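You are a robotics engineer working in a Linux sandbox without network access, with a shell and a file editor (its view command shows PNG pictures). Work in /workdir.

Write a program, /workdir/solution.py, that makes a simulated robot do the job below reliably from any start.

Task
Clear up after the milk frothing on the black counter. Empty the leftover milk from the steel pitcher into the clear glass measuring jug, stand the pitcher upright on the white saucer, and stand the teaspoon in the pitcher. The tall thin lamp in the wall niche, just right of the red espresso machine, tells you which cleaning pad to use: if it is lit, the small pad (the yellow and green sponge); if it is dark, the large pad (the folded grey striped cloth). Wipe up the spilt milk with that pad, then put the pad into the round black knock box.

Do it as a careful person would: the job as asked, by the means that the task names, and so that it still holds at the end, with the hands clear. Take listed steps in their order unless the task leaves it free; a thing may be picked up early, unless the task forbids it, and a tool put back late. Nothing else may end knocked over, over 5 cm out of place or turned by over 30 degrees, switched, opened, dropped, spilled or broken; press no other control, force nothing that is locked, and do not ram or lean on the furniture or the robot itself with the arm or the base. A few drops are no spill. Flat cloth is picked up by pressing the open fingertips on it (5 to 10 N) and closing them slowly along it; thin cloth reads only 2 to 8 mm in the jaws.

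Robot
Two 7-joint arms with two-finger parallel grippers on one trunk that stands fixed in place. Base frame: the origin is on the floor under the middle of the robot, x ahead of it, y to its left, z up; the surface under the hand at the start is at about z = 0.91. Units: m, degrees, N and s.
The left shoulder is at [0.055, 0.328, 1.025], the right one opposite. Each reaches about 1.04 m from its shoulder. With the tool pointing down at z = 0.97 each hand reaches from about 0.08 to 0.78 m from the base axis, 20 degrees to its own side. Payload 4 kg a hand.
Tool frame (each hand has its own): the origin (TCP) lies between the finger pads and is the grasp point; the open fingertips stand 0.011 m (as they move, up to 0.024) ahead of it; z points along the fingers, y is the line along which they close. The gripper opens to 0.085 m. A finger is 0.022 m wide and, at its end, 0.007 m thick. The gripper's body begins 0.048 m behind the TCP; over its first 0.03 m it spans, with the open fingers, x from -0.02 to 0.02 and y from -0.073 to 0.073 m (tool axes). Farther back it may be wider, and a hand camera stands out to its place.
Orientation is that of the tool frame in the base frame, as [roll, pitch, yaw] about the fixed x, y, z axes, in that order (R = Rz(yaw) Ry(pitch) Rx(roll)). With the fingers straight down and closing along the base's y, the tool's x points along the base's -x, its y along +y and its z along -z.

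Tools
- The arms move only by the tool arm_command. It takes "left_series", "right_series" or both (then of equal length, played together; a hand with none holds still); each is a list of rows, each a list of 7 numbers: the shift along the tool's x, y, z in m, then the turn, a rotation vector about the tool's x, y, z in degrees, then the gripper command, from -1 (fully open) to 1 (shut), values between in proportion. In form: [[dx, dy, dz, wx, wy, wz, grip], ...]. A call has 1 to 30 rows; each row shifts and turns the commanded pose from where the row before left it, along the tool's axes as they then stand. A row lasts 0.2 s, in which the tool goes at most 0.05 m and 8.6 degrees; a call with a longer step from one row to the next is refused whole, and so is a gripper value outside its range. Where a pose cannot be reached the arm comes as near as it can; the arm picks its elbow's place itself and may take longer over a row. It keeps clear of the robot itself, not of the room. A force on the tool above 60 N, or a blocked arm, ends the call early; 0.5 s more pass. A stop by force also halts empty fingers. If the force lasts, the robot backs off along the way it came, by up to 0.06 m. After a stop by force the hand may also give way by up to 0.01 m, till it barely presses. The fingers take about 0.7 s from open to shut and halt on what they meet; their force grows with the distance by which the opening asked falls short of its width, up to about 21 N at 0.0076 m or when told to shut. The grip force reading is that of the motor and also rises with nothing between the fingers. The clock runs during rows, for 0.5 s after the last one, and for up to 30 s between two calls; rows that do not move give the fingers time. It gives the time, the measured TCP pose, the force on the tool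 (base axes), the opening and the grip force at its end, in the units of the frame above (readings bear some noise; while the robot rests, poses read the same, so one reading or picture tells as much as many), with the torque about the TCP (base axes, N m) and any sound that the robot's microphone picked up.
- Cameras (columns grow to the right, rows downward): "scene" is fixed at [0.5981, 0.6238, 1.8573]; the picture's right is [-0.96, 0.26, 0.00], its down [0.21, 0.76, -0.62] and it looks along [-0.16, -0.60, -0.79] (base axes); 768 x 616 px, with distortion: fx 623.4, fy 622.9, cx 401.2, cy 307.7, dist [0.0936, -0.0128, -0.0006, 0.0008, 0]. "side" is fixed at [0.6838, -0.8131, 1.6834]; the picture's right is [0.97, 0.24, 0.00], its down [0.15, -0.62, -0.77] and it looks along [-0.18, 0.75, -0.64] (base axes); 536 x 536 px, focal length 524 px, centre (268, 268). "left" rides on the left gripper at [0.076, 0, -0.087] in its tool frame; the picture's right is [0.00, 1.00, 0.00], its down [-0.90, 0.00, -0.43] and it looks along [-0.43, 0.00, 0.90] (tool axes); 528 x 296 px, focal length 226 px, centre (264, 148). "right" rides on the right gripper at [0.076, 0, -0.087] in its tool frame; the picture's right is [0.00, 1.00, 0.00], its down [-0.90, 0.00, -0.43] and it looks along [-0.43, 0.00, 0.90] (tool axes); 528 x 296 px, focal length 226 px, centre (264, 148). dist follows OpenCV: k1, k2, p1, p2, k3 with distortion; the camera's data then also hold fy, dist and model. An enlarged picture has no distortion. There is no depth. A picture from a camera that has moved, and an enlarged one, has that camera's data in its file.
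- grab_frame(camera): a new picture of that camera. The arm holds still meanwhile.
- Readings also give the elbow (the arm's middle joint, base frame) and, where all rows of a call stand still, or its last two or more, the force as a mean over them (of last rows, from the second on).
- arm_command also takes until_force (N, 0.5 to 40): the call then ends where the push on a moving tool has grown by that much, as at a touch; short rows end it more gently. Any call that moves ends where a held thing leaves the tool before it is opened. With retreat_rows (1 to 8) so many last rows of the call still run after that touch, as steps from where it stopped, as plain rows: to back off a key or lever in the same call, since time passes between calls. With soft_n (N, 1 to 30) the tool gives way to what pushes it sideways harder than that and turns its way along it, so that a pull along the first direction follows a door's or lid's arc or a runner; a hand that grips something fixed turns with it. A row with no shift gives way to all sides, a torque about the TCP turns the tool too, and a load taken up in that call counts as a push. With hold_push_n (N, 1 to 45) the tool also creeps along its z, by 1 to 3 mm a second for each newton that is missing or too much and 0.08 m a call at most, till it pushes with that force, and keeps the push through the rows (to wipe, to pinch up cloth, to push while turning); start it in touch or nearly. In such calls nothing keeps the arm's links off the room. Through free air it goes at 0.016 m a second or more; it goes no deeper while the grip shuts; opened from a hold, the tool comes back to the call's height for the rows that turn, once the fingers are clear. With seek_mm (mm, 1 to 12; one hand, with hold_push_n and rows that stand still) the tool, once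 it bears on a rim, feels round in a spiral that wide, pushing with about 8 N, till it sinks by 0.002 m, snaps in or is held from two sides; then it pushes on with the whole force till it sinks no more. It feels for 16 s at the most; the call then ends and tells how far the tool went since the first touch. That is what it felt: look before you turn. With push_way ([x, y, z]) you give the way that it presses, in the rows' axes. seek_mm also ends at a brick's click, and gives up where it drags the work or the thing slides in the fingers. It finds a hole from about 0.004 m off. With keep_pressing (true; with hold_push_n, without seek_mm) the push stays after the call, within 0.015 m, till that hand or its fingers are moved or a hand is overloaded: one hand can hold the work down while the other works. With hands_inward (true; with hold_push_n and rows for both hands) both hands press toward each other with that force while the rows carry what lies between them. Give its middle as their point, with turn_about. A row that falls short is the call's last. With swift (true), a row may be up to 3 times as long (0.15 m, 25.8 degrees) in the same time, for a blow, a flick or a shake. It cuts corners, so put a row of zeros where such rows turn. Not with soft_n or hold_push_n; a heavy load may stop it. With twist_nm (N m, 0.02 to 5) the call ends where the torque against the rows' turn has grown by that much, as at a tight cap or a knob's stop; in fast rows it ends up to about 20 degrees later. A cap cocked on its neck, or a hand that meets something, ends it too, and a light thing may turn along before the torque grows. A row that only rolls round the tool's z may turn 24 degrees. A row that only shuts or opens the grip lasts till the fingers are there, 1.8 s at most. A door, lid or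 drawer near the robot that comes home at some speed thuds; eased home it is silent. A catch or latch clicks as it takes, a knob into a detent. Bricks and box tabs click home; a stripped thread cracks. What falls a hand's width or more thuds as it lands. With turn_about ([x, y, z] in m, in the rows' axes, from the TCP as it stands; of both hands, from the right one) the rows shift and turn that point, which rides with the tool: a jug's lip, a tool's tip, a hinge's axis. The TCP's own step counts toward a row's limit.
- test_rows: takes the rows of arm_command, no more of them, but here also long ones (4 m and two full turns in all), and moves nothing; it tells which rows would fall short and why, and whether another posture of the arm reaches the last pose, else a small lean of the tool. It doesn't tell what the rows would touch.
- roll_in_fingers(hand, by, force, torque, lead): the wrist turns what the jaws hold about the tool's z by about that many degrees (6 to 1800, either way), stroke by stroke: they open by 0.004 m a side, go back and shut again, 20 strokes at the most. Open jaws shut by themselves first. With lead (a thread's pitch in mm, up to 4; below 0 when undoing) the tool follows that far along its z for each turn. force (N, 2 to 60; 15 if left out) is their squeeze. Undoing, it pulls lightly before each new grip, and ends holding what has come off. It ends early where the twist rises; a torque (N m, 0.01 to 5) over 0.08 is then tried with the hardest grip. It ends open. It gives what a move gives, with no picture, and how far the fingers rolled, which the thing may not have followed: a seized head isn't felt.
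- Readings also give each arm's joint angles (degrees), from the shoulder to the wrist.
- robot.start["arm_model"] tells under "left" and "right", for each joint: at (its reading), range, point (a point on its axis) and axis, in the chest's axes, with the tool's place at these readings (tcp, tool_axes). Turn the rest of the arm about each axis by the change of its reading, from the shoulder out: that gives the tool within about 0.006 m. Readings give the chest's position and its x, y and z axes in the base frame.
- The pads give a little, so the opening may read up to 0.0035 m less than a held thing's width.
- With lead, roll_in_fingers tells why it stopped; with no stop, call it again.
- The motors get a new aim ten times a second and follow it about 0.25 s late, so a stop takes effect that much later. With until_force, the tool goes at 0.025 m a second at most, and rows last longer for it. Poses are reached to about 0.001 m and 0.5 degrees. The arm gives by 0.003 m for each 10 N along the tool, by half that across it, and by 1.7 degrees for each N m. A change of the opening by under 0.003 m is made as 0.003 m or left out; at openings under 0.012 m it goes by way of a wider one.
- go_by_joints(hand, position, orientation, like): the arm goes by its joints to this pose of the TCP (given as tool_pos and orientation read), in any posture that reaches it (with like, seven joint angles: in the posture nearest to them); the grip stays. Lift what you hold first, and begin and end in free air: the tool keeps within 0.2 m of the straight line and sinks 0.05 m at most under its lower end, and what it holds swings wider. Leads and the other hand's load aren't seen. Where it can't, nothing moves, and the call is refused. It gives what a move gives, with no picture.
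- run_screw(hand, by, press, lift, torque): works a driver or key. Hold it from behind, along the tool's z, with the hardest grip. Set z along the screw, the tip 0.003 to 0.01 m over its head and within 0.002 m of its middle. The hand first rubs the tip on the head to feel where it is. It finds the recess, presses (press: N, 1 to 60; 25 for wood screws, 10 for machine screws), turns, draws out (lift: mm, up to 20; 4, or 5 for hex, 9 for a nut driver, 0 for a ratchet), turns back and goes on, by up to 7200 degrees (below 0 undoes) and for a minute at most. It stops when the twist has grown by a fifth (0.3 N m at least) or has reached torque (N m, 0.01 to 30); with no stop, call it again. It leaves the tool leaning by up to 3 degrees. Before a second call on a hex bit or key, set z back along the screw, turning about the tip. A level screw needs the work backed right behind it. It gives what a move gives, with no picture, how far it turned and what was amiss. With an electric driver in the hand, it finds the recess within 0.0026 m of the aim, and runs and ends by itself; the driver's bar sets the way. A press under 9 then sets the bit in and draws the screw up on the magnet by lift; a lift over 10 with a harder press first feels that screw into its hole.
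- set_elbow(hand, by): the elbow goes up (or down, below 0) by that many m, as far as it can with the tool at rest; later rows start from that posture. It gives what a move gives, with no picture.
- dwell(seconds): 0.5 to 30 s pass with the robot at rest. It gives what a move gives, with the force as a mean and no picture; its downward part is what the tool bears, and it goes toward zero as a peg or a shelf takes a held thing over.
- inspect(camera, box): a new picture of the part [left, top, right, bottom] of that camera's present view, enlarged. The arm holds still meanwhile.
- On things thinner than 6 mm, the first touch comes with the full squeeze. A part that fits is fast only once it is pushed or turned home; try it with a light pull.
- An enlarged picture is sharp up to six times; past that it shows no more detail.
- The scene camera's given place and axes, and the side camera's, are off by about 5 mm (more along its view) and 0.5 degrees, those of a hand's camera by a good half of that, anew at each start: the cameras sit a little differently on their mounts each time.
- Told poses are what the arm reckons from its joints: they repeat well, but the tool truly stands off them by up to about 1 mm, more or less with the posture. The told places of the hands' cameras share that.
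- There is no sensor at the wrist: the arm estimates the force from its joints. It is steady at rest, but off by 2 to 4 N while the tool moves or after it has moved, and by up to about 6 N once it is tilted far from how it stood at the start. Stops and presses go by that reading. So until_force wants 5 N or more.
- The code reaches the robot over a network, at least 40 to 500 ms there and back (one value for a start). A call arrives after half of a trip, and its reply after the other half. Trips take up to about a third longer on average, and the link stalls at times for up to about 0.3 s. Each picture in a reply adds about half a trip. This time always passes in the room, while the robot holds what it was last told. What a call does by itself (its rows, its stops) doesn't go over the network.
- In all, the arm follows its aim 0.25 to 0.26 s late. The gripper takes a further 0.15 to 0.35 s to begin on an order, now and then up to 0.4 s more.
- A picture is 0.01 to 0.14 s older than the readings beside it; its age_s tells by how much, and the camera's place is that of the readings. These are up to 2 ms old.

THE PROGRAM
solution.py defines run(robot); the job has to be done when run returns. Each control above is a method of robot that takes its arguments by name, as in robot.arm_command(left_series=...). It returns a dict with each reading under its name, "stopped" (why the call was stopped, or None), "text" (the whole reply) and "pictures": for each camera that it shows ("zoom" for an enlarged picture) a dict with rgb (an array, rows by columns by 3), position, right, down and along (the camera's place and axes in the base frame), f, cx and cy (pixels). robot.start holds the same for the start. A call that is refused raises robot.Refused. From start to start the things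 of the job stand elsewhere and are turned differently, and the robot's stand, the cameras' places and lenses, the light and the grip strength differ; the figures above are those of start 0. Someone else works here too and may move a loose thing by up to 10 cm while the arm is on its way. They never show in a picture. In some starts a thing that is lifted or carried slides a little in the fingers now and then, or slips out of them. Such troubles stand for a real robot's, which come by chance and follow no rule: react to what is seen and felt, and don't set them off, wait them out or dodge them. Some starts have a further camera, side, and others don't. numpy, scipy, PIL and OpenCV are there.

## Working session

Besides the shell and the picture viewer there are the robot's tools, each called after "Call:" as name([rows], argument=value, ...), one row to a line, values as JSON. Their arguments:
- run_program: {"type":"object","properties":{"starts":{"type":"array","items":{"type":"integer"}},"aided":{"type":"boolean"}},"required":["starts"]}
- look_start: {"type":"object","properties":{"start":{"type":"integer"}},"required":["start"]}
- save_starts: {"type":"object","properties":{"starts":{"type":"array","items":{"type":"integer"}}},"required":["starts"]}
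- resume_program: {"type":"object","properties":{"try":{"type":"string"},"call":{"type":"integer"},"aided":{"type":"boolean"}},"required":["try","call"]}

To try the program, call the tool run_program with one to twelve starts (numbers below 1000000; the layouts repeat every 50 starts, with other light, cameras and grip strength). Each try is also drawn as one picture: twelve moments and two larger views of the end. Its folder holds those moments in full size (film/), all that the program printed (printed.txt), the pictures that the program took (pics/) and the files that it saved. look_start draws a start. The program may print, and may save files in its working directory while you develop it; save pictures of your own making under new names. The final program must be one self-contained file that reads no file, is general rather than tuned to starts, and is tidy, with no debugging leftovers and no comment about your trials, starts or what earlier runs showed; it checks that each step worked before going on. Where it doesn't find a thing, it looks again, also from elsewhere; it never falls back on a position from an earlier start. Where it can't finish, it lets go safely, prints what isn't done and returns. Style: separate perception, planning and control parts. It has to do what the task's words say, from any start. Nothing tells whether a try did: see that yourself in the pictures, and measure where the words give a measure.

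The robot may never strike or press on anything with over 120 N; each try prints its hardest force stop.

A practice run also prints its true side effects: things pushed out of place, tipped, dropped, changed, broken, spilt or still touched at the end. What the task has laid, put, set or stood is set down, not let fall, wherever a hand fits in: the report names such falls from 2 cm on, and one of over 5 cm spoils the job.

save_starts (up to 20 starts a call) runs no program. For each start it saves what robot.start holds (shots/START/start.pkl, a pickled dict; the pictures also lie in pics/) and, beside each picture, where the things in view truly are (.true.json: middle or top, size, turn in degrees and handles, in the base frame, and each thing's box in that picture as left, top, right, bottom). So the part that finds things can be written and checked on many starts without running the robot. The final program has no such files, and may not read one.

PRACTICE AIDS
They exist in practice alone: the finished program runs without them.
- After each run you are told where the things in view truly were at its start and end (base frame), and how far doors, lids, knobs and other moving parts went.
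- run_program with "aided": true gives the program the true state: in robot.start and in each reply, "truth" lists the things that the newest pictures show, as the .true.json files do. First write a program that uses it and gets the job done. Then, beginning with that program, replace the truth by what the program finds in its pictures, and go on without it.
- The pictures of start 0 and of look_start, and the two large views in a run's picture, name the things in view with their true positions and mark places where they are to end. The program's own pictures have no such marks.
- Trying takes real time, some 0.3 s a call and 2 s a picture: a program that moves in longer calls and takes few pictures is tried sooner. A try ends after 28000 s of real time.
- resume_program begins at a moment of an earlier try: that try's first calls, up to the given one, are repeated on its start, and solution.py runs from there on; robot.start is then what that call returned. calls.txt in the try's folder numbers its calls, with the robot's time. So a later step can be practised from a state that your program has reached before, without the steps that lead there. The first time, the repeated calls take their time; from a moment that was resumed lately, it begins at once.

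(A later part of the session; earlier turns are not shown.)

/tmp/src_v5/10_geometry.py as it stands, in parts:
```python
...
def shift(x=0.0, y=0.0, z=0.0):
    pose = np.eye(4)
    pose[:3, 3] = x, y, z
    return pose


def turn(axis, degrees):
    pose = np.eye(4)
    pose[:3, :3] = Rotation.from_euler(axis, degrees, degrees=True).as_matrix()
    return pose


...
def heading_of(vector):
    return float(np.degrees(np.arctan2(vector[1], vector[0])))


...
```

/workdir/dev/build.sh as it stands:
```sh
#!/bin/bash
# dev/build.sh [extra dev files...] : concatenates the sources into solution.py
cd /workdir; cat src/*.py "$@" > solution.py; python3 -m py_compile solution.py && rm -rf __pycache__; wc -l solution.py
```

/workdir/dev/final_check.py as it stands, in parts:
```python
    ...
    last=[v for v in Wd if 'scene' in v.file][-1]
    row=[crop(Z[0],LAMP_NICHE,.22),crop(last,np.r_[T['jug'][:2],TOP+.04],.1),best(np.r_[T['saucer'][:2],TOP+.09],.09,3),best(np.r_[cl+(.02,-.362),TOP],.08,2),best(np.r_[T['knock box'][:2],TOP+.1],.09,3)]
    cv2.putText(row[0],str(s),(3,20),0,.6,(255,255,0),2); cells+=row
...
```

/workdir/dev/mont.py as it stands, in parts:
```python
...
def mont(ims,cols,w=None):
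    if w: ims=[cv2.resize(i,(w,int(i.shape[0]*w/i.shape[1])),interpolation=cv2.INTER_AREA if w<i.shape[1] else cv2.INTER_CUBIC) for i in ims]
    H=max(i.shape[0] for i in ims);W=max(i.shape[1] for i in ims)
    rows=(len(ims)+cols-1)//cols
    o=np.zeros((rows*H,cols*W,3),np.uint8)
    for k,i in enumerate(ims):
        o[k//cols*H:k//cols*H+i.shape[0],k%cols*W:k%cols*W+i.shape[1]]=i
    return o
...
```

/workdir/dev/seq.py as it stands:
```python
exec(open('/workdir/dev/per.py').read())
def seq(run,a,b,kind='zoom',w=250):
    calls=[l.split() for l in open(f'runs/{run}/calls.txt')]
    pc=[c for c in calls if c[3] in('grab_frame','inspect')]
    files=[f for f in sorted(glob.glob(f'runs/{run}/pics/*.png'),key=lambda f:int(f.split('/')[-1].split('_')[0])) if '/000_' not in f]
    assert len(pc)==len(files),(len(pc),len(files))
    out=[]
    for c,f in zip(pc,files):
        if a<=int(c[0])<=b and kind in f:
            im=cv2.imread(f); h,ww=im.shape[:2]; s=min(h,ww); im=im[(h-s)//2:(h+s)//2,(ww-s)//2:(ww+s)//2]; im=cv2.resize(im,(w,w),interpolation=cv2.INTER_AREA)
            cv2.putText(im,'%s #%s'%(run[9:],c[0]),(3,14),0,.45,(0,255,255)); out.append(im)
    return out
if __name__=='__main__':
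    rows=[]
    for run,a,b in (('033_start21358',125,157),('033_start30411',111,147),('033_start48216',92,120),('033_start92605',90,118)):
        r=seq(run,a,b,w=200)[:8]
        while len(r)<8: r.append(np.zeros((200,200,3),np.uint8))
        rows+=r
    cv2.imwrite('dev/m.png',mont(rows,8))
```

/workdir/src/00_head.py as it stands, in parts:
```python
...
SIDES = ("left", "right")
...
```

View /workdir/dev/m.png

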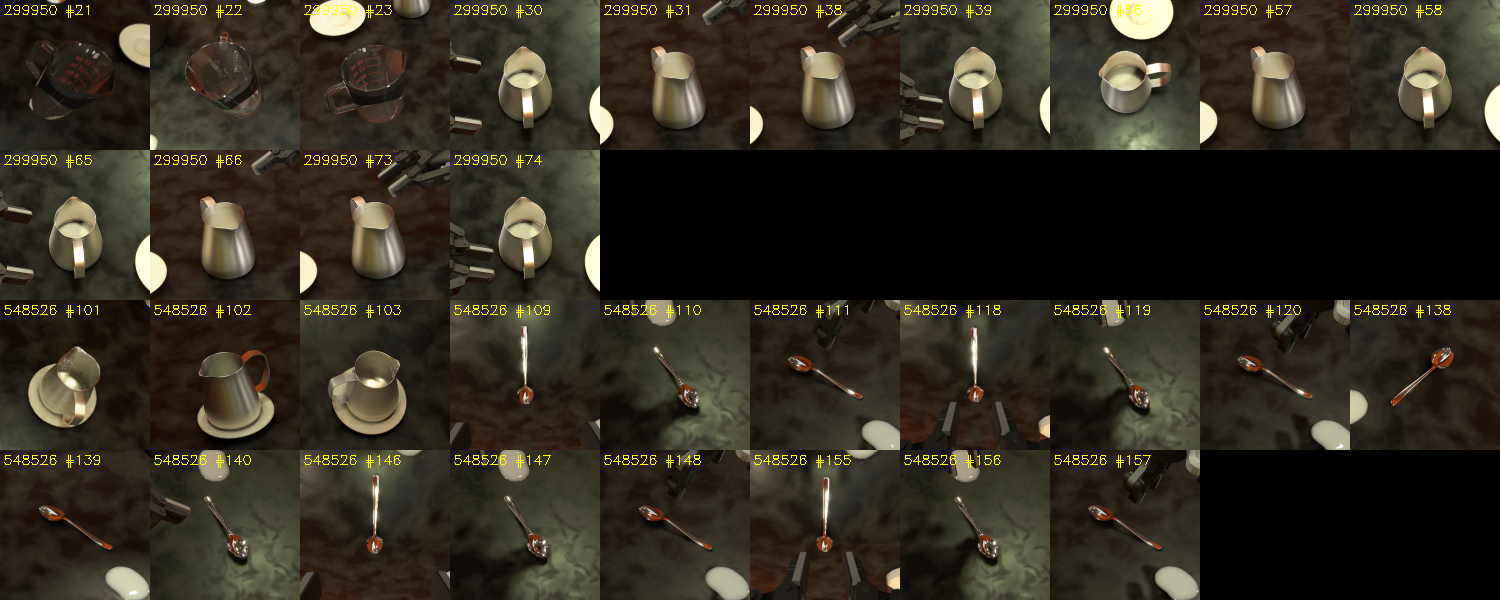

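Call:
run_program(starts=[714281,363312,536772,310346,344628,460990,602782,380208,806855,463592,520853,339101])

```text
start 714281: the program ran to its end; ended at 466 s after 256 calls; force stops 0; side effects: none; picture: runs/043_start714281/film.png
truly, at the start (base frame, m): milk pitcher middle [0.475, -0.349, 0.958], turned -94.0 degrees; measuring jug middle [0.493, -0.15, 0.966], turned -42.0 degrees; saucer middle [0.627, -0.456, 0.919], turned -115.0 degrees; teaspoon middle [0.352, -0.111, 0.917], turned -87.0 degrees; sponge middle [0.565, 0.065, 0.926]; knock box middle [0.573, 0.446, 0.97], turned -48.0 degrees; bar cloth middle [0.379, 0.381, 0.913], its own corners [[0.327, 0.425, 0.911], [0.325, 0.419, 0.913], [0.326, 0.418, 0.914], [0.329, 0.422, 0.917]], 28% lying open; right steam arm middle [0.664, 0.533, 1.205], turned to 0.0 degrees (shut 0.0, open 100.0); right steam knob middle [0.611, 0.588, 1.346], turned to -0.0 degrees (shut 0.0, open 120.0)
truly, at the end (base frame, m): milk pitcher middle [0.628, -0.469, 0.972], turned 101.0 degrees; measuring jug middle [0.493, -0.15, 0.966], turned -42.0 degrees; saucer middle [0.626, -0.456, 0.919], turned -116.0 degrees; teaspoon middle [0.641, -0.455, 0.993], turned 179.0 degrees; sponge middle [0.546, 0.473, 0.963]; knock box middle [0.571, 0.447, 0.97], turned -48.0 degrees; right steam knob middle [0.611, 0.588, 1.346], turned to -0.0 degrees (shut 0.0, open 120.0); right steam arm middle [0.664, 0.533, 1.205], turned to 0.0 degrees (shut 0.0, open 100.0); wall television button middle [0.707, -0.599, 1.431], slid to -0.0 (shut 0.0, open 0.002); bar cloth middle [0.379, 0.381, 0.913], its own corners [[0.327, 0.425, 0.911], [0.325, 0.419, 0.913], [0.326, 0.418, 0.914],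 [0.329, 0.422, 0.917]], 28% lying open
truly, parts that move: right steam arm turns from 0 (shut) to 100 (open) degrees: 0 at the start, 0 to 0 on the way, 0 at the end; right steam knob turns from 0 (shut) to 120 (open) degrees: -0 at the start, -0 to -0 on the way, -0 at the end; wall television button slides from 0 (shut) to 2 (open) mm: -0 at the start, -0 to -0 on the way, -0 at the end
All done.

start 363312: the program ran to its end; ended at 337 s after 224 calls; force stops 0; side effects: none; picture: runs/043_start363312/film.png
truly, at the start (base frame, m): milk pitcher middle [0.717, -0.243, 0.958], turned -163.0 degrees; measuring jug middle [0.504, -0.169, 0.966], turned -153.0 degrees; saucer middle [0.55, -0.454, 0.919], turned 130.0 degrees; teaspoon middle [0.335, -0.061, 0.917], turned -71.0 degrees; sponge middle [0.355, 0.258, 0.926]; knock box middle [0.674, 0.302, 0.97], turned 105.0 degrees
truly, at the end (base frame, m): milk pitcher middle [0.559, -0.443, 0.972], turned -120.0 degrees; measuring jug middle [0.504, -0.169, 0.966], turned -153.0 degrees; saucer middle [0.549, -0.455, 0.919], turned 132.0 degrees; teaspoon middle [0.564, -0.455, 0.992], turned -159.0 degrees; sponge middle [0.679, 0.279, 0.963]; knock box middle [0.673, 0.303, 0.97], turned 105.0 degrees; right steam arm middle [0.714, 0.583, 1.205], turned to 0.0 degrees (shut 0.0, open 100.0); wall television button middle [0.757, -0.549, 1.431], slid to -0.0 (shut 0.0, open 0.002); bar cloth middle [0.429, 0.431, 0.913], its own corners [[0.377, 0.475, 0.911], [0.375, 0.469, 0.913], [0.376, 0.468, 0.914], [0.379, 0.472, 0.917]], 28% lying open
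truly, parts that move: right steam arm turns from 0 (shut) to 100 (open) degrees: 0 at the start, 0 to 0 on the way, 0 at the end; wall television button slides from 0 (shut) to 2 (open) mm: -0 at the start, -0 to -0 on the way, -0 at the end
All done.

start 536772: the program ran to its end; ended at 322 s after 216 calls; force stops 0; side effects: none; picture: runs/043_start536772/film.png
truly, at the start (base frame, m): milk pitcher middle [0.472, -0.502, 0.958], turned -63.0 degrees; measuring jug middle [0.692, -0.146, 0.966], turned 142.0 degrees; saucer middle [0.435, -0.241, 0.919], turned -78.0 degrees; teaspoon middle [0.382, -0.363, 0.917], turned 167.0 degrees; sponge middle [0.627, 0.245, 0.926]; knock box middle [0.743, 0.416, 0.97], turned -89.0 degrees; bar cloth middle [0.429, 0.381, 0.913], its own corners [[0.377, 0.425, 0.911], [0.375, 0.419, 0.913], [0.376, 0.418, 0.914], [0.379, 0.422, 0.917]], 28% lying open; right steam arm middle [0.714, 0.533, 1.205], turned to 0.0 degrees (shut 0.0, open 100.0); right steam knob middle [0.661, 0.588, 1.346], turned to -0.0 degrees (shut 0.0, open 120.0)
truly, at the end (base frame, m): milk pitcher middle [0.419, -0.243, 0.972], turned 19.0 degrees; measuring jug middle [0.692, -0.146, 0.966], turned 142.0 degrees; saucer middle [0.435, -0.241, 0.919], turned -78.0 degrees; teaspoon middle [0.445, -0.249, 0.993], turned 140.0 degrees; sponge middle [0.749, 0.384, 0.963]; knock box middle [0.742, 0.415, 0.97], turned -90.0 degrees; right steam knob middle [0.661, 0.588, 1.346], turned to -0.0 degrees (shut 0.0, open 120.0); right steam arm middle [0.714, 0.533, 1.205], turned to 0.0 degrees (shut 0.0, open 100.0); bar cloth middle [0.429, 0.381, 0.913], its own corners [[0.377, 0.425, 0.911], [0.375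, 0.419, 0.913], [0.376, 0.418, 0.914], [0.379, 0.422, 0.917]], 28% lying open; wall television button middle [0.757, -0.599, 1.431], slid to -0.0 (shut 0.0, open 0.002)
truly, parts that move: right steam arm turns from 0 (shut) to 100 (open) degrees: 0 at the start, 0 to 0 on the way, 0 at the end; right steam knob turns from 0 (shut) to 120 (open) degrees: -0 at the start, -0 to -0 on the way, -0 at the end; wall television button slides from 0 (shut) to 2 (open) mm: -0 at the start, -0 to -0 on the way, -0 at the end; right flush button slides from 0 (shut) to 2 (open) mm: -0 at the start, -0 to -0 on the way, -0 at the end; right double shot button slides from 0 (shut) to 2 (open) mm: -0 at the start, -0 to -0 on the way, -0 at the end; right single shot button slides from 0 (shut) to 2 (open) mm: -0 at the start, -0 to -0 on the way, -0 at the end
All done.

start 310346: the program ran to its end; ended at 374 s after 233 calls; force stops 0; side effects: none; picture: runs/043_start310346/film.png
truly, at the start (base frame, m): milk pitcher middle [0.516, -0.22, 0.958], turned 17.0 degrees; measuring jug middle [0.744, -0.018, 0.966], turned -119.0 degrees; saucer middle [0.723, -0.233, 0.919], turned 24.0 degrees; teaspoon middle [0.317, -0.332, 0.917], turned -61.0 degrees; sponge middle [0.372, 0.233, 0.926]; knock box middle [0.647, 0.187, 0.97], turned 9.0 degrees
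truly, at the end (base frame, m): milk pitcher middle [0.725, -0.219, 0.972], turned -92.0 degrees; measuring jug middle [0.744, -0.018, 0.966], turned -119.0 degrees; saucer middle [0.723, -0.233, 0.919], turned 23.0 degrees; teaspoon middle [0.737, -0.231, 0.993], turned -160.0 degrees; sponge middle [0.669, 0.192, 0.964]; knock box middle [0.647, 0.187, 0.97], turned 9.0 degrees; right steam knob middle [0.661, 0.638, 1.346], turned to -0.0 degrees (shut 0.0, open 120.0); right steam arm middle [0.714, 0.583, 1.205], turned to 0.0 degrees (shut 0.0, open 100.0); bar cloth middle [0.429, 0.431, 0.913], its own corners [[0.377, 0.475, 0.911], [0.375, 0.469, 0.913], [0.376, 0.468, 0.914], [0.379, 0.472, 0.917]], 28% lying open
truly, parts that move: right steam arm turns from 0 (shut) to 100 (open) degrees: 0 at the start, 0 to 0 on the way, 0 at the end; right steam knob turns from 0 (shut) to 120 (open) degrees: -0 at the start, -0 to -0 on the way, -0 at the end
All done.

start 344628: the program ran to its end; ended at 407 s after 264 calls; force stops 0; side effects: none; picture: runs/043_start344628/film.png
truly, at the start (base frame, m): milk pitcher middle [0.374, -0.258, 0.958], turned 9.0 degrees; measuring jug middle [0.687, 0.095, 0.966], turned 72.0 degrees; saucer middle [0.573, -0.405, 0.919], turned -159.0 degrees; teaspoon middle [0.379, -0.122, 0.917], turned 168.0 degrees; sponge middle [0.336, 0.332, 0.926]; knock box middle [0.641, 0.453, 0.97], turned -106.0 degrees
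truly, at the end (base frame, m): milk pitcher middle [0.587, -0.395, 0.972], turned -135.0 degrees; measuring jug middle [0.687, 0.095, 0.966], turned 72.0 degrees; saucer middle [0.573, -0.405, 0.919], turned -159.0 degrees; teaspoon middle [0.577, -0.42, 0.994], turned 109.0 degrees; sponge middle [0.644, 0.477, 0.963]; knock box middle [0.641, 0.453, 0.97], turned -106.0 degrees; right steam arm middle [0.714, 0.633, 1.205], turned to 0.0 degrees (shut 0.0, open 100.0); bar cloth middle [0.429, 0.481, 0.913], its own corners [[0.377, 0.525, 0.911], [0.375, 0.519, 0.913], [0.376, 0.518, 0.914], [0.379, 0.522, 0.917]], 28% lying open
truly, parts that move: right steam arm turns from 0 (shut) to 100 (open) degrees: 0 at the start, 0 to 0 on the way, 0 at the end; right steam knob turns from 0 (shut) to 120 (open) degrees: -0 at the start, -0 to -0 on the way, -0 at the end
stand_spoon: the spoon is not in the fingers
All done.

start 460990: the program ran to its end; ended at 349 s after 234 calls; force stops 0; side effects: none; picture: runs/043_start460990/film.png
truly, at the start (base frame, m): milk pitcher middle [0.478, -0.38, 0.958], turned 156.0 degrees; measuring jug middle [0.685, 0.044, 0.966], turned -153.0 degrees; saucer middle [0.585, -0.219, 0.919], turned -160.0 degrees; teaspoon middle [0.459, -0.053, 0.917], turned 165.0 degrees; sponge middle [0.637, 0.416, 0.926]; knock box middle [0.817, 0.274, 0.97], turned -27.0 degrees
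truly, at the end (base frame, m): milk pitcher middle [0.579, -0.235, 0.972], turned 44.0 degrees; measuring jug middle [0.685, 0.044, 0.966], turned -153.0 degrees; saucer middle [0.585, -0.219, 0.919], turned -159.0 degrees; teaspoon middle [0.601, -0.232, 0.994], turned 132.0 degrees; sponge middle [0.841, 0.268, 0.964]; knock box middle [0.817, 0.274, 0.97], turned -27.0 degrees; bar cloth middle [0.479, 0.431, 0.913], its own corners [[0.427, 0.475, 0.911], [0.425, 0.469, 0.913], [0.426, 0.468, 0.914], [0.429, 0.472, 0.917]], 28% lying open; right steam arm middle [0.764, 0.583, 1.205], turned to 0.0 degrees (shut 0.0, open 100.0)
truly, parts that move: right steam arm turns from 0 (shut) to 100 (open) degrees: 0 at the start, 0 to 0 on the way, 0 at the end
All done.

start 602782: the program ran to its end; ended at 398 s after 234 calls; force stops 0; side effects: none; picture: runs/043_start602782/film.png
truly, at the start (base frame, m): milk pitcher middle [0.614, -0.206, 0.958], turned -160.0 degrees; measuring jug middle [0.744, 0.107, 0.966], turned 72.0 degrees; saucer middle [0.692, -0.347, 0.919], turned 9.0 degrees; teaspoon middle [0.347, -0.013, 0.917], turned 166.0 degrees; sponge middle [0.5, 0.307, 0.926]; knock box middle [0.734, 0.416, 0.97], turned 177.0 degrees
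truly, at the end (base frame, m): milk pitcher middle [0.706, -0.342, 0.972], turned -149.0 degrees; measuring jug middle [0.744, 0.107, 0.966], turned 72.0 degrees; saucer middle [0.692, -0.347, 0.919], turned 10.0 degrees; teaspoon middle [0.697, -0.366, 0.994], turned 96.0 degrees; sponge middle [0.758, 0.417, 0.963]; knock box middle [0.734, 0.416, 0.97], turned 177.0 degrees; right steam knob middle [0.661, 0.638, 1.346], turned to -0.0 degrees (shut 0.0, open 120.0); right steam arm middle [0.714, 0.583, 1.205], turned to 0.0 degrees (shut 0.0, open 100.0); wall television button middle [0.757, -0.549, 1.431], slid to -0.0 (shut 0.0, open 0.002); bar cloth middle [0.429, 0.431, 0.913], its own corners [[0.377, 0.475, 0.911], [0.375, 0.469, 0.913], [0.376, 0.468, 0.914], [0.379, 0.472, 0.917]], 28% lying open
truly, parts that move: right steam arm turns from 0 (shut) to 100 (open) degrees: 0 at the start, 0 to 0 on the way, 0 at the end; right steam knob turns from 0 (shut) to 120 (open) degrees: -0 at the start, -0 to -0 on the way, -0 at the end; wall television button slides from 0 (shut) to 2 (open) mm: -0 at the start, -0 to -0 on the way, -0 at the end
All done.

start 380208: the program ran to its end; ended at 438 s after 249 calls; force stops 0; side effects: none; picture: runs/043_start380208/film.png
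truly, at the start (base frame, m): milk pitcher middle [0.387, -0.474, 0.958], turned -111.0 degrees; measuring jug middle [0.666, -0.225, 0.966], turned -167.0 degrees; saucer middle [0.662, -0.428, 0.919], turned 148.0 degrees; teaspoon middle [0.477, -0.128, 0.917], turned -129.0 degrees; sponge middle [0.562, 0.049, 0.926]; knock box middle [0.649, 0.375, 0.97], turned -170.0 degrees; bar cloth middle [0.379, 0.381, 0.913], its own corners [[0.327, 0.425, 0.911], [0.325, 0.419, 0.913], [0.326, 0.418, 0.914], [0.329, 0.422, 0.917]], 28% lying open; right steam arm middle [0.664, 0.533, 1.205], turned to 0.0 degrees (shut 0.0, open 100.0); right steam knob middle [0.611, 0.588, 1.346], turned to -0.0 degrees (shut 0.0, open 120.0)
truly, at the end (base frame, m): milk pitcher middle [0.653, -0.415, 0.972], turned -45.0 degrees; measuring jug middle [0.666, -0.225, 0.966], turned -167.0 degrees; saucer middle [0.662, -0.428, 0.919], turned 148.0 degrees; teaspoon middle [0.673, -0.412, 0.994], turned -121.0 degrees; sponge middle [0.672, 0.378, 0.964]; knock box middle [0.649, 0.375, 0.97], turned -170.0 degrees; right steam knob middle [0.611, 0.588, 1.346], turned to -0.0 degrees (shut 0.0, open 120.0); right steam arm middle [0.664, 0.533, 1.205], turned to 0.0 degrees (shut 0.0, open 100.0); wall television button middle [0.707, -0.599, 1.431], slid to -0.0 (shut 0.0, open 0.002); bar cloth middle [0.379, 0.381, 0.913], its own corners [[0.327, 0.425, 0.911], [0.325, 0.419, 0.913], [0.326, 0.418, 0.914], [0.329, 0.422, 0.917]], 28% lying open
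truly, parts that move: right steam arm turns from 0 (shut) to 100 (open) degrees: 0 at the start, 0 to 0 on the way, 0 at the end; right steam knob turns from 0 (shut) to 120 (open) degrees: -0 at the start, -0 to -0 on the way, -0 at the end; wall television button slides from 0 (shut) to 2 (open) mm: -0 at the start, -0 to -0 on the way, -0 at the end
All done.

start 806855: the program ran to its end; ended at 401 s after 230 calls; force stops 0; side effects: none; picture: runs/043_start806855/film.png
truly, at the start (base frame, m): milk pitcher middle [0.449, -0.311, 0.958], turned 16.0 degrees; measuring jug middle [0.619, -0.066, 0.966], turned -81.0 degrees; saucer middle [0.738, -0.263, 0.919], turned 79.0 degrees; teaspoon middle [0.456, -0.135, 0.917], turned 63.0 degrees; sponge middle [0.387, 0.111, 0.926]; knock box middle [0.8, 0.24, 0.97], turned 70.0 degrees; bar cloth middle [0.479, 0.481, 0.913], its own corners [[0.427, 0.525, 0.911], [0.425, 0.519, 0.913], [0.426, 0.518, 0.914], [0.429, 0.522, 0.917]], 28% lying open
truly, at the end (base frame, m): milk pitcher middle [0.729, -0.274, 0.972], turned 56.0 degrees; measuring jug middle [0.619, -0.066, 0.966], turned -81.0 degrees; saucer middle [0.738, -0.263, 0.919], turned 78.0 degrees; teaspoon middle [0.755, -0.268, 0.995], turned 161.0 degrees; sponge middle [0.812, 0.262, 0.964]; knock box middle [0.8, 0.24, 0.97], turned 70.0 degrees; wall television button middle [0.807, -0.499, 1.431], slid to -0.0 (shut 0.0, open 0.002); bar cloth middle [0.479, 0.481, 0.913], its own corners [[0.427, 0.525, 0.911], [0.425, 0.519, 0.913], [0.426, 0.518, 0.914], [0.429, 0.522, 0.917]], 28% lying open; right steam knob middle [0.711, 0.688, 1.346], turned to -0.0 degrees (shut 0.0, open 120.0)
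truly, parts that move: right steam knob turns from 0 (shut) to 120 (open) degrees: -0 at the start, -0 to -0 on the way, -0 at the end; wall television button slides from 0 (shut) to 2 (open) mm: -0 at the start, -0 to -0 on the way, -0 at the end; right steam arm turns from 0 (shut) to 100 (open) degrees: 0 at the start, 0 to 0 on the way, 0 at the end
All done.

start 463592: the program ran to its end; ended at 558 s after 430 calls; force stops 0; side effects: none; picture: runs/043_start463592/film.png
truly, at the start (base frame, m): milk pitcher middle [0.511, -0.309, 0.958], turned 95.0 degrees; measuring jug middle [0.779, 0.116, 0.966], turned 171.0 degrees; saucer middle [0.7, -0.068, 0.919], turned 12.0 degrees; teaspoon middle [0.519, -0.155, 0.917], turned -105.0 degrees; sponge middle [0.376, 0.109, 0.926]; knock box middle [0.723, 0.472, 0.97], turned 125.0 degrees
truly, at the end (base frame, m): milk pitcher middle [0.685, -0.061, 0.972], turned -3.0 degrees; measuring jug middle [0.779, 0.116, 0.966], turned 171.0 degrees; saucer middle [0.7, -0.068, 0.919], turned 13.0 degrees; teaspoon middle [0.704, -0.052, 0.993], turned -71.0 degrees; sponge middle [0.736, 0.451, 0.963]; knock box middle [0.723, 0.472, 0.97], turned 125.0 degrees; right steam knob middle [0.711, 0.638, 1.346], turned to -0.0 degrees (shut 0.0, open 120.0); bar cloth middle [0.479, 0.431, 0.913], its own corners [[0.427, 0.475, 0.911], [0.425, 0.469, 0.913], [0.426, 0.468, 0.914], [0.429, 0.472, 0.917]], 28% lying open; right steam arm middle [0.764, 0.583, 1.205], turned to 0.0 degrees (shut 0.0, open 100.0)
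truly, parts that move: right steam arm turns from 0 (shut) to 100 (open) degrees: 0 at the start, 0 to 0 on the way, 0 at the end; right steam knob turns from 0 (shut) to 120 (open) degrees: -0 at the start, -0 to -0 on the way, -0 at the end
stand_pitcher: the pitcher is not to be seen
stand_spoon: stopped in row 5 (right hand): the held thing left the tool; the commanded pose is now the measured one
All done.

start 520853: the program ran to its end; ended at 404 s after 262 calls; force stops 0; side effects: none; picture: runs/043_start520853/film.png
truly, at the start (base frame, m): milk pitcher middle [0.502, -0.419, 0.958], turned -160.0 degrees; measuring jug middle [0.644, -0.106, 0.966], turned 130.0 degrees; saucer middle [0.655, -0.347, 0.919], turned 3.0 degrees; teaspoon middle [0.369, -0.124, 0.917], turned 169.0 degrees; sponge middle [0.34, 0.149, 0.926]; knock box middle [0.525, 0.259, 0.97], turned 19.0 degrees; bar cloth middle [0.429, 0.431, 0.913], its own corners [[0.377, 0.475, 0.911], [0.375, 0.469, 0.913], [0.376, 0.468, 0.914], [0.379, 0.472, 0.917]], 28% lying open; right steam arm middle [0.714, 0.583, 1.205], turned to 0.0 degrees (shut 0.0, open 100.0)
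truly, at the end (base frame, m): milk pitcher middle [0.664, -0.333, 0.972], turned -119.0 degrees; measuring jug middle [0.644, -0.106, 0.966], turned 130.0 degrees; saucer middle [0.655, -0.347, 0.919], turned 4.0 degrees; teaspoon middle [0.658, -0.359, 0.992], turned 73.0 degrees; sponge middle [0.544, 0.271, 0.964]; knock box middle [0.525, 0.259, 0.97], turned 20.0 degrees; right steam knob middle [0.661, 0.638, 1.346], turned to -0.0 degrees (shut 0.0, open 120.0); right steam arm middle [0.714, 0.583, 1.205], turned to 0.0 degrees (shut 0.0, open 100.0); wall television button middle [0.757, -0.549, 1.431], slid to -0.0 (shut 0.0, open 0.002); bar cloth middle [0.429, 0.431, 0.913], its own corners [[0.377, 0.475, 0.911], [0.375, 0.469, 0.913], [0.376, 0.468, 0.914], [0.379, 0.472, 0.917]], 28% lying open
truly, parts that move: right steam arm turns from 0 (shut) to 100 (open) degrees: 0 at the start, 0 to 0 on the way, 0 at the end; right steam knob turns from 0 (shut) to 120 (open) degrees: -0 at the start, -0 to -0 on the way, -0 at the end; wall television button slides from 0 (shut) to 2 (open) mm: -0 at the start, -0 to -0 on the way, -0 at the end
stand_spoon: stopped in row 5 (right hand): the held thing left the tool; the commanded pose is now the measured one
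All done.

start 339101: the program ran to its end; ended at 430 s after 259 calls; force stops 0; side effects: none; picture: runs/043_start339101/film.png
truly, at the start (base frame, m): milk pitcher middle [0.55, -0.423, 0.958], turned 85.0 degrees; measuring jug middle [0.712, 0.095, 0.966], turned 38.0 degrees; saucer middle [0.71, -0.295, 0.919], turned -135.0 degrees; teaspoon middle [0.513, -0.187, 0.917], turned -55.0 degrees; sponge middle [0.609, 0.313, 0.926]; knock box middle [0.778, 0.382, 0.97], turned 4.0 degrees
truly, at the end (base frame, m): milk pitcher middle [0.721, -0.289, 0.972], turned -147.0 degrees; measuring jug middle [0.712, 0.095, 0.966], turned 38.0 degrees; saucer middle [0.708, -0.295, 0.919], turned -131.0 degrees; teaspoon middle [0.716, -0.286, 0.993], turned -140.0 degrees; sponge middle [0.802, 0.385, 0.964]; knock box middle [0.778, 0.382, 0.97], turned 4.0 degrees; right steam knob middle [0.661, 0.638, 1.346], turned to -0.0 degrees (shut 0.0, open 120.0); right steam arm middle [0.714, 0.583, 1.205], turned to 0.0 degrees (shut 0.0, open 100.0); wall television button middle [0.757, -0.549, 1.431], slid to -0.0 (shut 0.0, open 0.002); bar cloth middle [0.429, 0.431, 0.913], its own corners [[0.377, 0.475, 0.911], [0.375, 0.469, 0.913], [0.376, 0.468, 0.914], [0.379, 0.472, 0.917]], 28% lying open
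truly, parts that move: right steam arm turns from 0 (shut) to 100 (open) degrees: 0 at the start, 0 to 0 on the way, 0 at the end; right steam knob turns from 0 (shut) to 120 (open) degrees: -0 at the start, -0 to -0 on the way, -0 at the end; wall television button slides from 0 (shut) to 2 (open) mm: -0 at the start, -0 to -0 on the way, -0 at the end
All done.
```

```bash
cd /workdir && sed -i 's/best(np.r_\[cl+(.02,-.362),TOP\],.08,2)/crop([v for v in Wd if "right" in v.file][-1],np.r_[cl+(.02,-.362),TOP],.07)/' dev/final_check.py && python3 dev/final_check.py 043 && cp dev/m.png dev/m1.png; awk '{print $1,$2,$4}' runs/043_start463592/calls.txt | awk '{k=$3; if(k!=p){printf "%s%s@%s:%s", (NR>1?" ":""),$1,$2,substr(k,1,3)}; p=k} END{print ""}' | cut -c1-1500; cat > /tmp/q2.py <<'EOF'
__name__='x'
exec(open('/workdir/dev/seq.py').read())
r=seq('043_start463592',90,270,w=125); print(len(r)); r=r[:60]
while len(r)%12: r.append(np.zeros((125,125,3),np.uint8))
cv2.imwrite('dev/m.png',mont(r,12))
EOF
python3 /tmp/q2.py
```

```text
1@2.9:go_ 2@2.9:gra 3@3.1:ins 4@5.8:go_ 7@14.3:gra 15@33.7:go_ 16@33.8:gra 20@37.4:ins 22@39.4:arm 23@39.5:gra 27@43.3:ins 29@45.4:arm 38@69.7:go_ 41@79.1:gra 45@82.9:ins 48@86.0:arm 50@89.1:gra 54@93.0:ins 56@95.2:arm 60@104.2:go_ 62@107.1:gra 66@110.5:ins 68@114.4:arm 69@114.5:gra 73@117.9:ins 75@124.9:arm 77@133.6:dwe 78@137.6:arm 80@141.5:gra 84@142.1:ins 87@144.6:go_ 89@146.5:gra 93@149.5:ins 96@154.7:arm 98@157.1:gra 102@160.0:ins 104@162.7:arm 106@168.7:go_ 107@170.9:arm 108@171.0:gra 112@174.4:ins 115@174.9:gra 119@178.2:ins 122@182.9:go_ 124@186.8:gra 128@190.0:ins 131@195.8:go_ 133@198.0:gra 137@201.6:ins 140@204.6:go_ 141@204.7:gra 145@209.3:ins 148@214.2:go_ 150@218.2:gra 154@222.5:ins 156@228.4:go_ 159@235.2:gra 163@239.4:ins 166@243.6:go_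 168@247.0:gra 176@253.8:ins 179@259.7:go_ 180@259.8:gra 184@263.2:ins 187@268.9:go_ 189@271.2:gra 193@274.7:ins 196@277.8:go_ 199@284.4:gra 203@287.9:ins 206@290.8:arm 208@294.9:gra 212@298.0:ins 214@301.5:go_ 215@301.6:gra 219@304.8:ins 221@309.0:go_ 222@310.2:arm 226@318.0:go_ 227@318.1:gra 231@321.1:ins 234@326.4:arm 236@328.8:gra 240@331.8:ins 242@334.2:arm 244@341.4:go_ 245@343.4:arm 246@343.4:gra 250@346.6:ins 253@347.1:gra 257@350.8:ins 260@356.9:go_ 261@356.9:gra 265@360.9:ins 268@364.7:arm 270@366.4:gra 274@370.0:ins 277@372.6:arm 284@386.5:go_ 285@388.4:arm 286@388.5:gra 294@395.6:ins 297@402.0:go_ 298@402.1:gra 302@406.3:ins 305@409.7:arm 307@411.4:gra 311@416.1:ins 314@418.9:arm 320@431.8:go_ 322@434.4:gra 326@437.4
55
```

View /workdir/dev/m1.png

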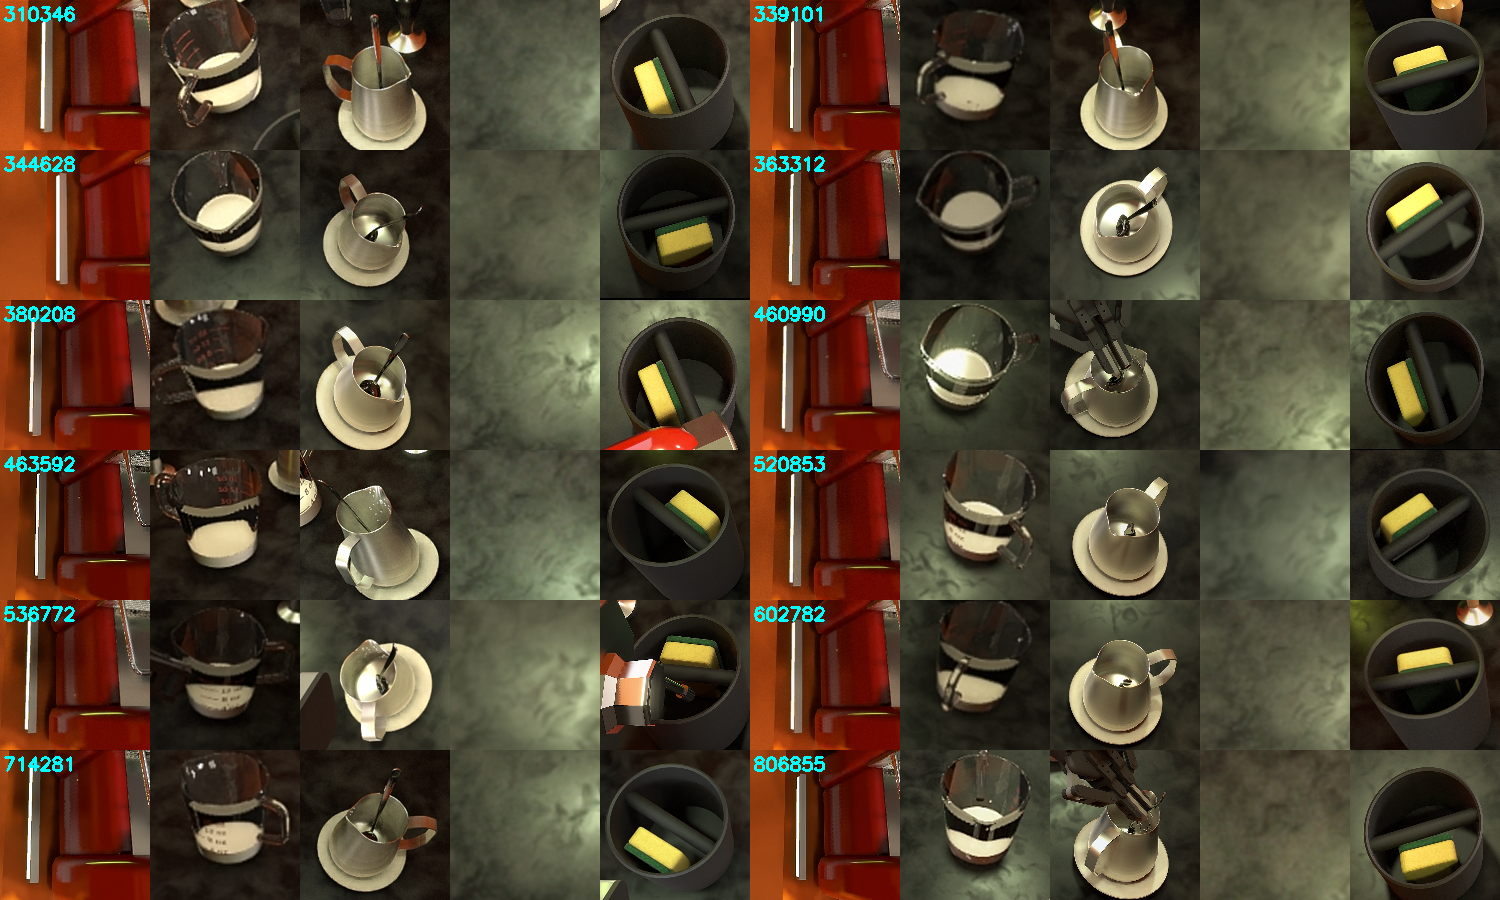

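View /workdir/dev/m.png

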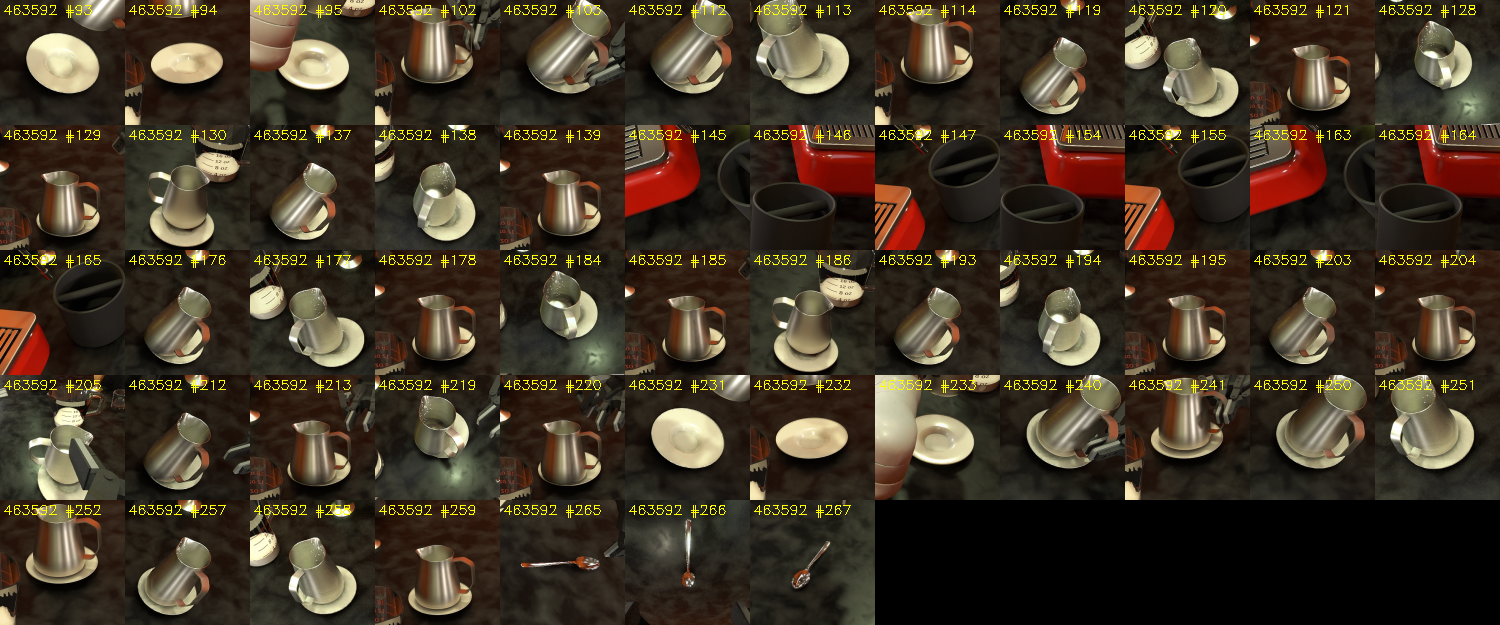

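```bash
cd /workdir && cat > /tmp/probe.py <<'EOF'

def run(robot):
    s = robot.start
    r = robot.grab_frame(camera='side')
    for h in SIDES:
        pose = shift(*s[h + '_tool_pos']); pose[:3, :3] = Rotation.from_euler('xyz', s[h + '_orientation'], degrees=True).as_matrix()
        for t in r.get('truth') or []:
            if t['name'] == 'milk pitcher' and s[h + '_opening'] < .08:
                P = shift(*t['centre']) @ turn('z', t['yaw'])
                print(h, s[h + '_opening'], s[h + '_grasp_force'], t['centre'], t['yaw'], t['tilt'], 'tool in pitcher', (np.linalg.inv(P) @ pose)[:3, 3].round(4), 'hd', round(heading_of((np.linalg.inv(P) @ pose)[:2, 2]), 1))
EOF
dev/build.sh /tmp/probe.py; sed -n '56,60p;96,98p' runs/043_start463592/calls.txt
```

```text
1920 solution.py
56 95.2 s arm_command
57 97.2 s arm_command
58 99.2 s arm_command
59 101.6 s arm_command
60 104.2 s go_by_joints
96 154.7 s arm_command
97 157.0 s arm_command
98 157.1 s grab_frame
```

Call:
resume_program(try="043_start463592", call=59, aided=true)

```text
start 463592: the program ran to its end; ended at 102 s after 1 calls; force stops 0; side effects: pitcher is still touched; sponge was laid on the spill, not wiped over it; picture: runs/044_start463592/film.png
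truly, at the start (base frame, m): milk pitcher middle [0.511, -0.309, 0.958], turned 95.0 degrees; measuring jug middle [0.779, 0.116, 0.966], turned 171.0 degrees; saucer middle [0.7, -0.068, 0.919], turned 12.0 degrees; teaspoon middle [0.519, -0.155, 0.917], turned -105.0 degrees; sponge middle [0.376, 0.109, 0.926]; knock box middle [0.723, 0.472, 0.97], turned 125.0 degrees
truly, at the end (base frame, m): milk pitcher middle [0.599, -0.334, 1.083], turned -59.0 degrees; measuring jug middle [0.779, 0.116, 0.966], turned 171.0 degrees; saucer middle [0.7, -0.068, 0.919], turned 12.0 degrees; teaspoon middle [0.519, -0.155, 0.917], turned -105.0 degrees; sponge middle [0.376, 0.109, 0.926]; knock box middle [0.723, 0.472, 0.97], turned 125.0 degrees; tamper middle [0.915, -0.229, 0.958], turned -90.0 degrees; right steam knob middle [0.711, 0.638, 1.346], turned to -0.0 degrees (shut 0.0, open 120.0); bar cloth middle [0.479, 0.431, 0.913], its own corners [[0.427, 0.475, 0.911], [0.425, 0.469, 0.913], [0.426, 0.468, 0.914], [0.429, 0.472, 0.917]], 28% lying open; tasting glass middle [0.952, -0.391, 0.94], turned -90.0 degrees; right steam arm middle [0.764, 0.583, 1.205], turned to 0.0 degrees (shut 0.0, open 100.0)
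truly, parts that move: right steam arm turns from 0 (shut) to 100 (open) degrees: 0 at the start, 0 to 0 on the way, 0 at the end; right steam knob turns from 0 (shut) to 120 (open) degrees: -0 at the start, -0 to -0 on the way, -0 at the end
right 0.0087 21.2 [0.599, -0.334, 1.083] -59.0 10 tool in pitcher [-0.0495 -0.0175  0.0246] hd 98.5
```

Call:
resume_program(try="043_start463592", call=96, aided=true)

```text
start 463592: the program ran to its end; ended at 155 s after 1 calls; force stops 0; side effects: pitcher is still touched; sponge was laid on the spill, not wiped over it; picture: runs/045_start463592/film.png
truly, at the start (base frame, m): milk pitcher middle [0.511, -0.309, 0.958], turned 95.0 degrees; measuring jug middle [0.779, 0.116, 0.966], turned 171.0 degrees; saucer middle [0.7, -0.068, 0.919], turned 12.0 degrees; teaspoon middle [0.519, -0.155, 0.917], turned -105.0 degrees; sponge middle [0.376, 0.109, 0.926]; knock box middle [0.723, 0.472, 0.97], turned 125.0 degrees
truly, at the end (base frame, m): milk pitcher middle [0.685, -0.046, 0.987], turned -4.0 degrees; measuring jug middle [0.779, 0.116, 0.966], turned 171.0 degrees; saucer middle [0.7, -0.068, 0.919], turned 12.0 degrees; teaspoon middle [0.519, -0.155, 0.917], turned -105.0 degrees; sponge middle [0.376, 0.109, 0.926]; knock box middle [0.723, 0.472, 0.97], turned 125.0 degrees; tamper middle [0.922, -0.015, 0.956], turned -90.0 degrees; tasting glass middle [0.936, -0.116, 0.94], turned -90.0 degrees; tamper middle [0.915, -0.229, 0.958], turned -90.0 degrees; right steam knob middle [0.711, 0.638, 1.346], turned to -0.0 degrees (shut 0.0, open 120.0); tasting glass middle [0.958, 0.178, 0.94], turned -90.0 degrees; bar cloth middle [0.479, 0.431, 0.913], its own corners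 [[0.427, 0.475, 0.911], [0.425, 0.469, 0.913], [0.426, 0.468, 0.914], [0.429, 0.472, 0.917]], 28% lying open; right steam arm middle [0.764, 0.583, 1.205], turned to 0.0 degrees (shut 0.0, open 100.0)
truly, parts that move: right steam knob turns from 0 (shut) to 120 (open) degrees: -0 at the start, -0 to -0 on the way, -0 at the end; right steam arm turns from 0 (shut) to 100 (open) degrees: 0 at the start, 0 to 0 on the way, 0 at the end
right 0.0059 14.0 [0.685, -0.046, 0.987] -4.0 12 tool in pitcher [-0.0522 -0.022   0.0163] hd 96.5
```

Call:
resume_program(try="043_start463592", call=58, aided=true)

```text
start 463592: the program ran to its end; ended at 99 s after 1 calls; force stops 0; side effects: pitcher is still touched; sponge was laid on the spill, not wiped over it; picture: runs/046_start463592/film.png
truly, at the start (base frame, m): milk pitcher middle [0.511, -0.309, 0.958], turned 95.0 degrees; measuring jug middle [0.779, 0.116, 0.966], turned 171.0 degrees; saucer middle [0.7, -0.068, 0.919], turned 12.0 degrees; teaspoon middle [0.519, -0.155, 0.917], turned -105.0 degrees; sponge middle [0.376, 0.109, 0.926]; knock box middle [0.723, 0.472, 0.97], turned 125.0 degrees
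truly, at the end (base frame, m): milk pitcher middle [0.599, -0.334, 0.959], turned -60.0 degrees; measuring jug middle [0.779, 0.116, 0.966], turned 171.0 degrees; saucer middle [0.7, -0.068, 0.919], turned 12.0 degrees; teaspoon middle [0.519, -0.155, 0.917], turned -105.0 degrees; sponge middle [0.376, 0.109, 0.926]; knock box middle [0.723, 0.472, 0.97], turned 125.0 degrees; tamper middle [0.915, -0.229, 0.958], turned -90.0 degrees; tasting glass middle [0.952, -0.391, 0.94], turned -90.0 degrees; right steam knob middle [0.711, 0.638, 1.346], turned to -0.0 degrees (shut 0.0, open 120.0); tasting glass middle [0.936, -0.116, 0.94], turned -90.0 degrees; bar cloth middle [0.479, 0.431, 0.913], its own corners [[0.427, 0.475, 0.911], [0.425, 0.469, 0.913], [0.426, 0.468, 0.914], [0.429, 0.472, 0.917]], 28% lying open; right steam arm middle [0.764, 0.583, 1.205], turned to 0.0 degrees (shut 0.0, open 100.0); tamper middle [0.918, -0.568, 0.958], turned -90.0 degrees
truly, parts that move: right steam arm turns from 0 (shut) to 100 (open) degrees: 0 at the start, 0 to 0 on the way, 0 at the end; right steam knob turns from 0 (shut) to 120 (open) degrees: -0 at the start, -0 to -0 on the way, -0 at the end
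right 0.0105 26.9 [0.599, -0.334, 0.959] -60.0 0 tool in pitcher [-0.0504 -0.0175  0.0155] hd 98.7
```

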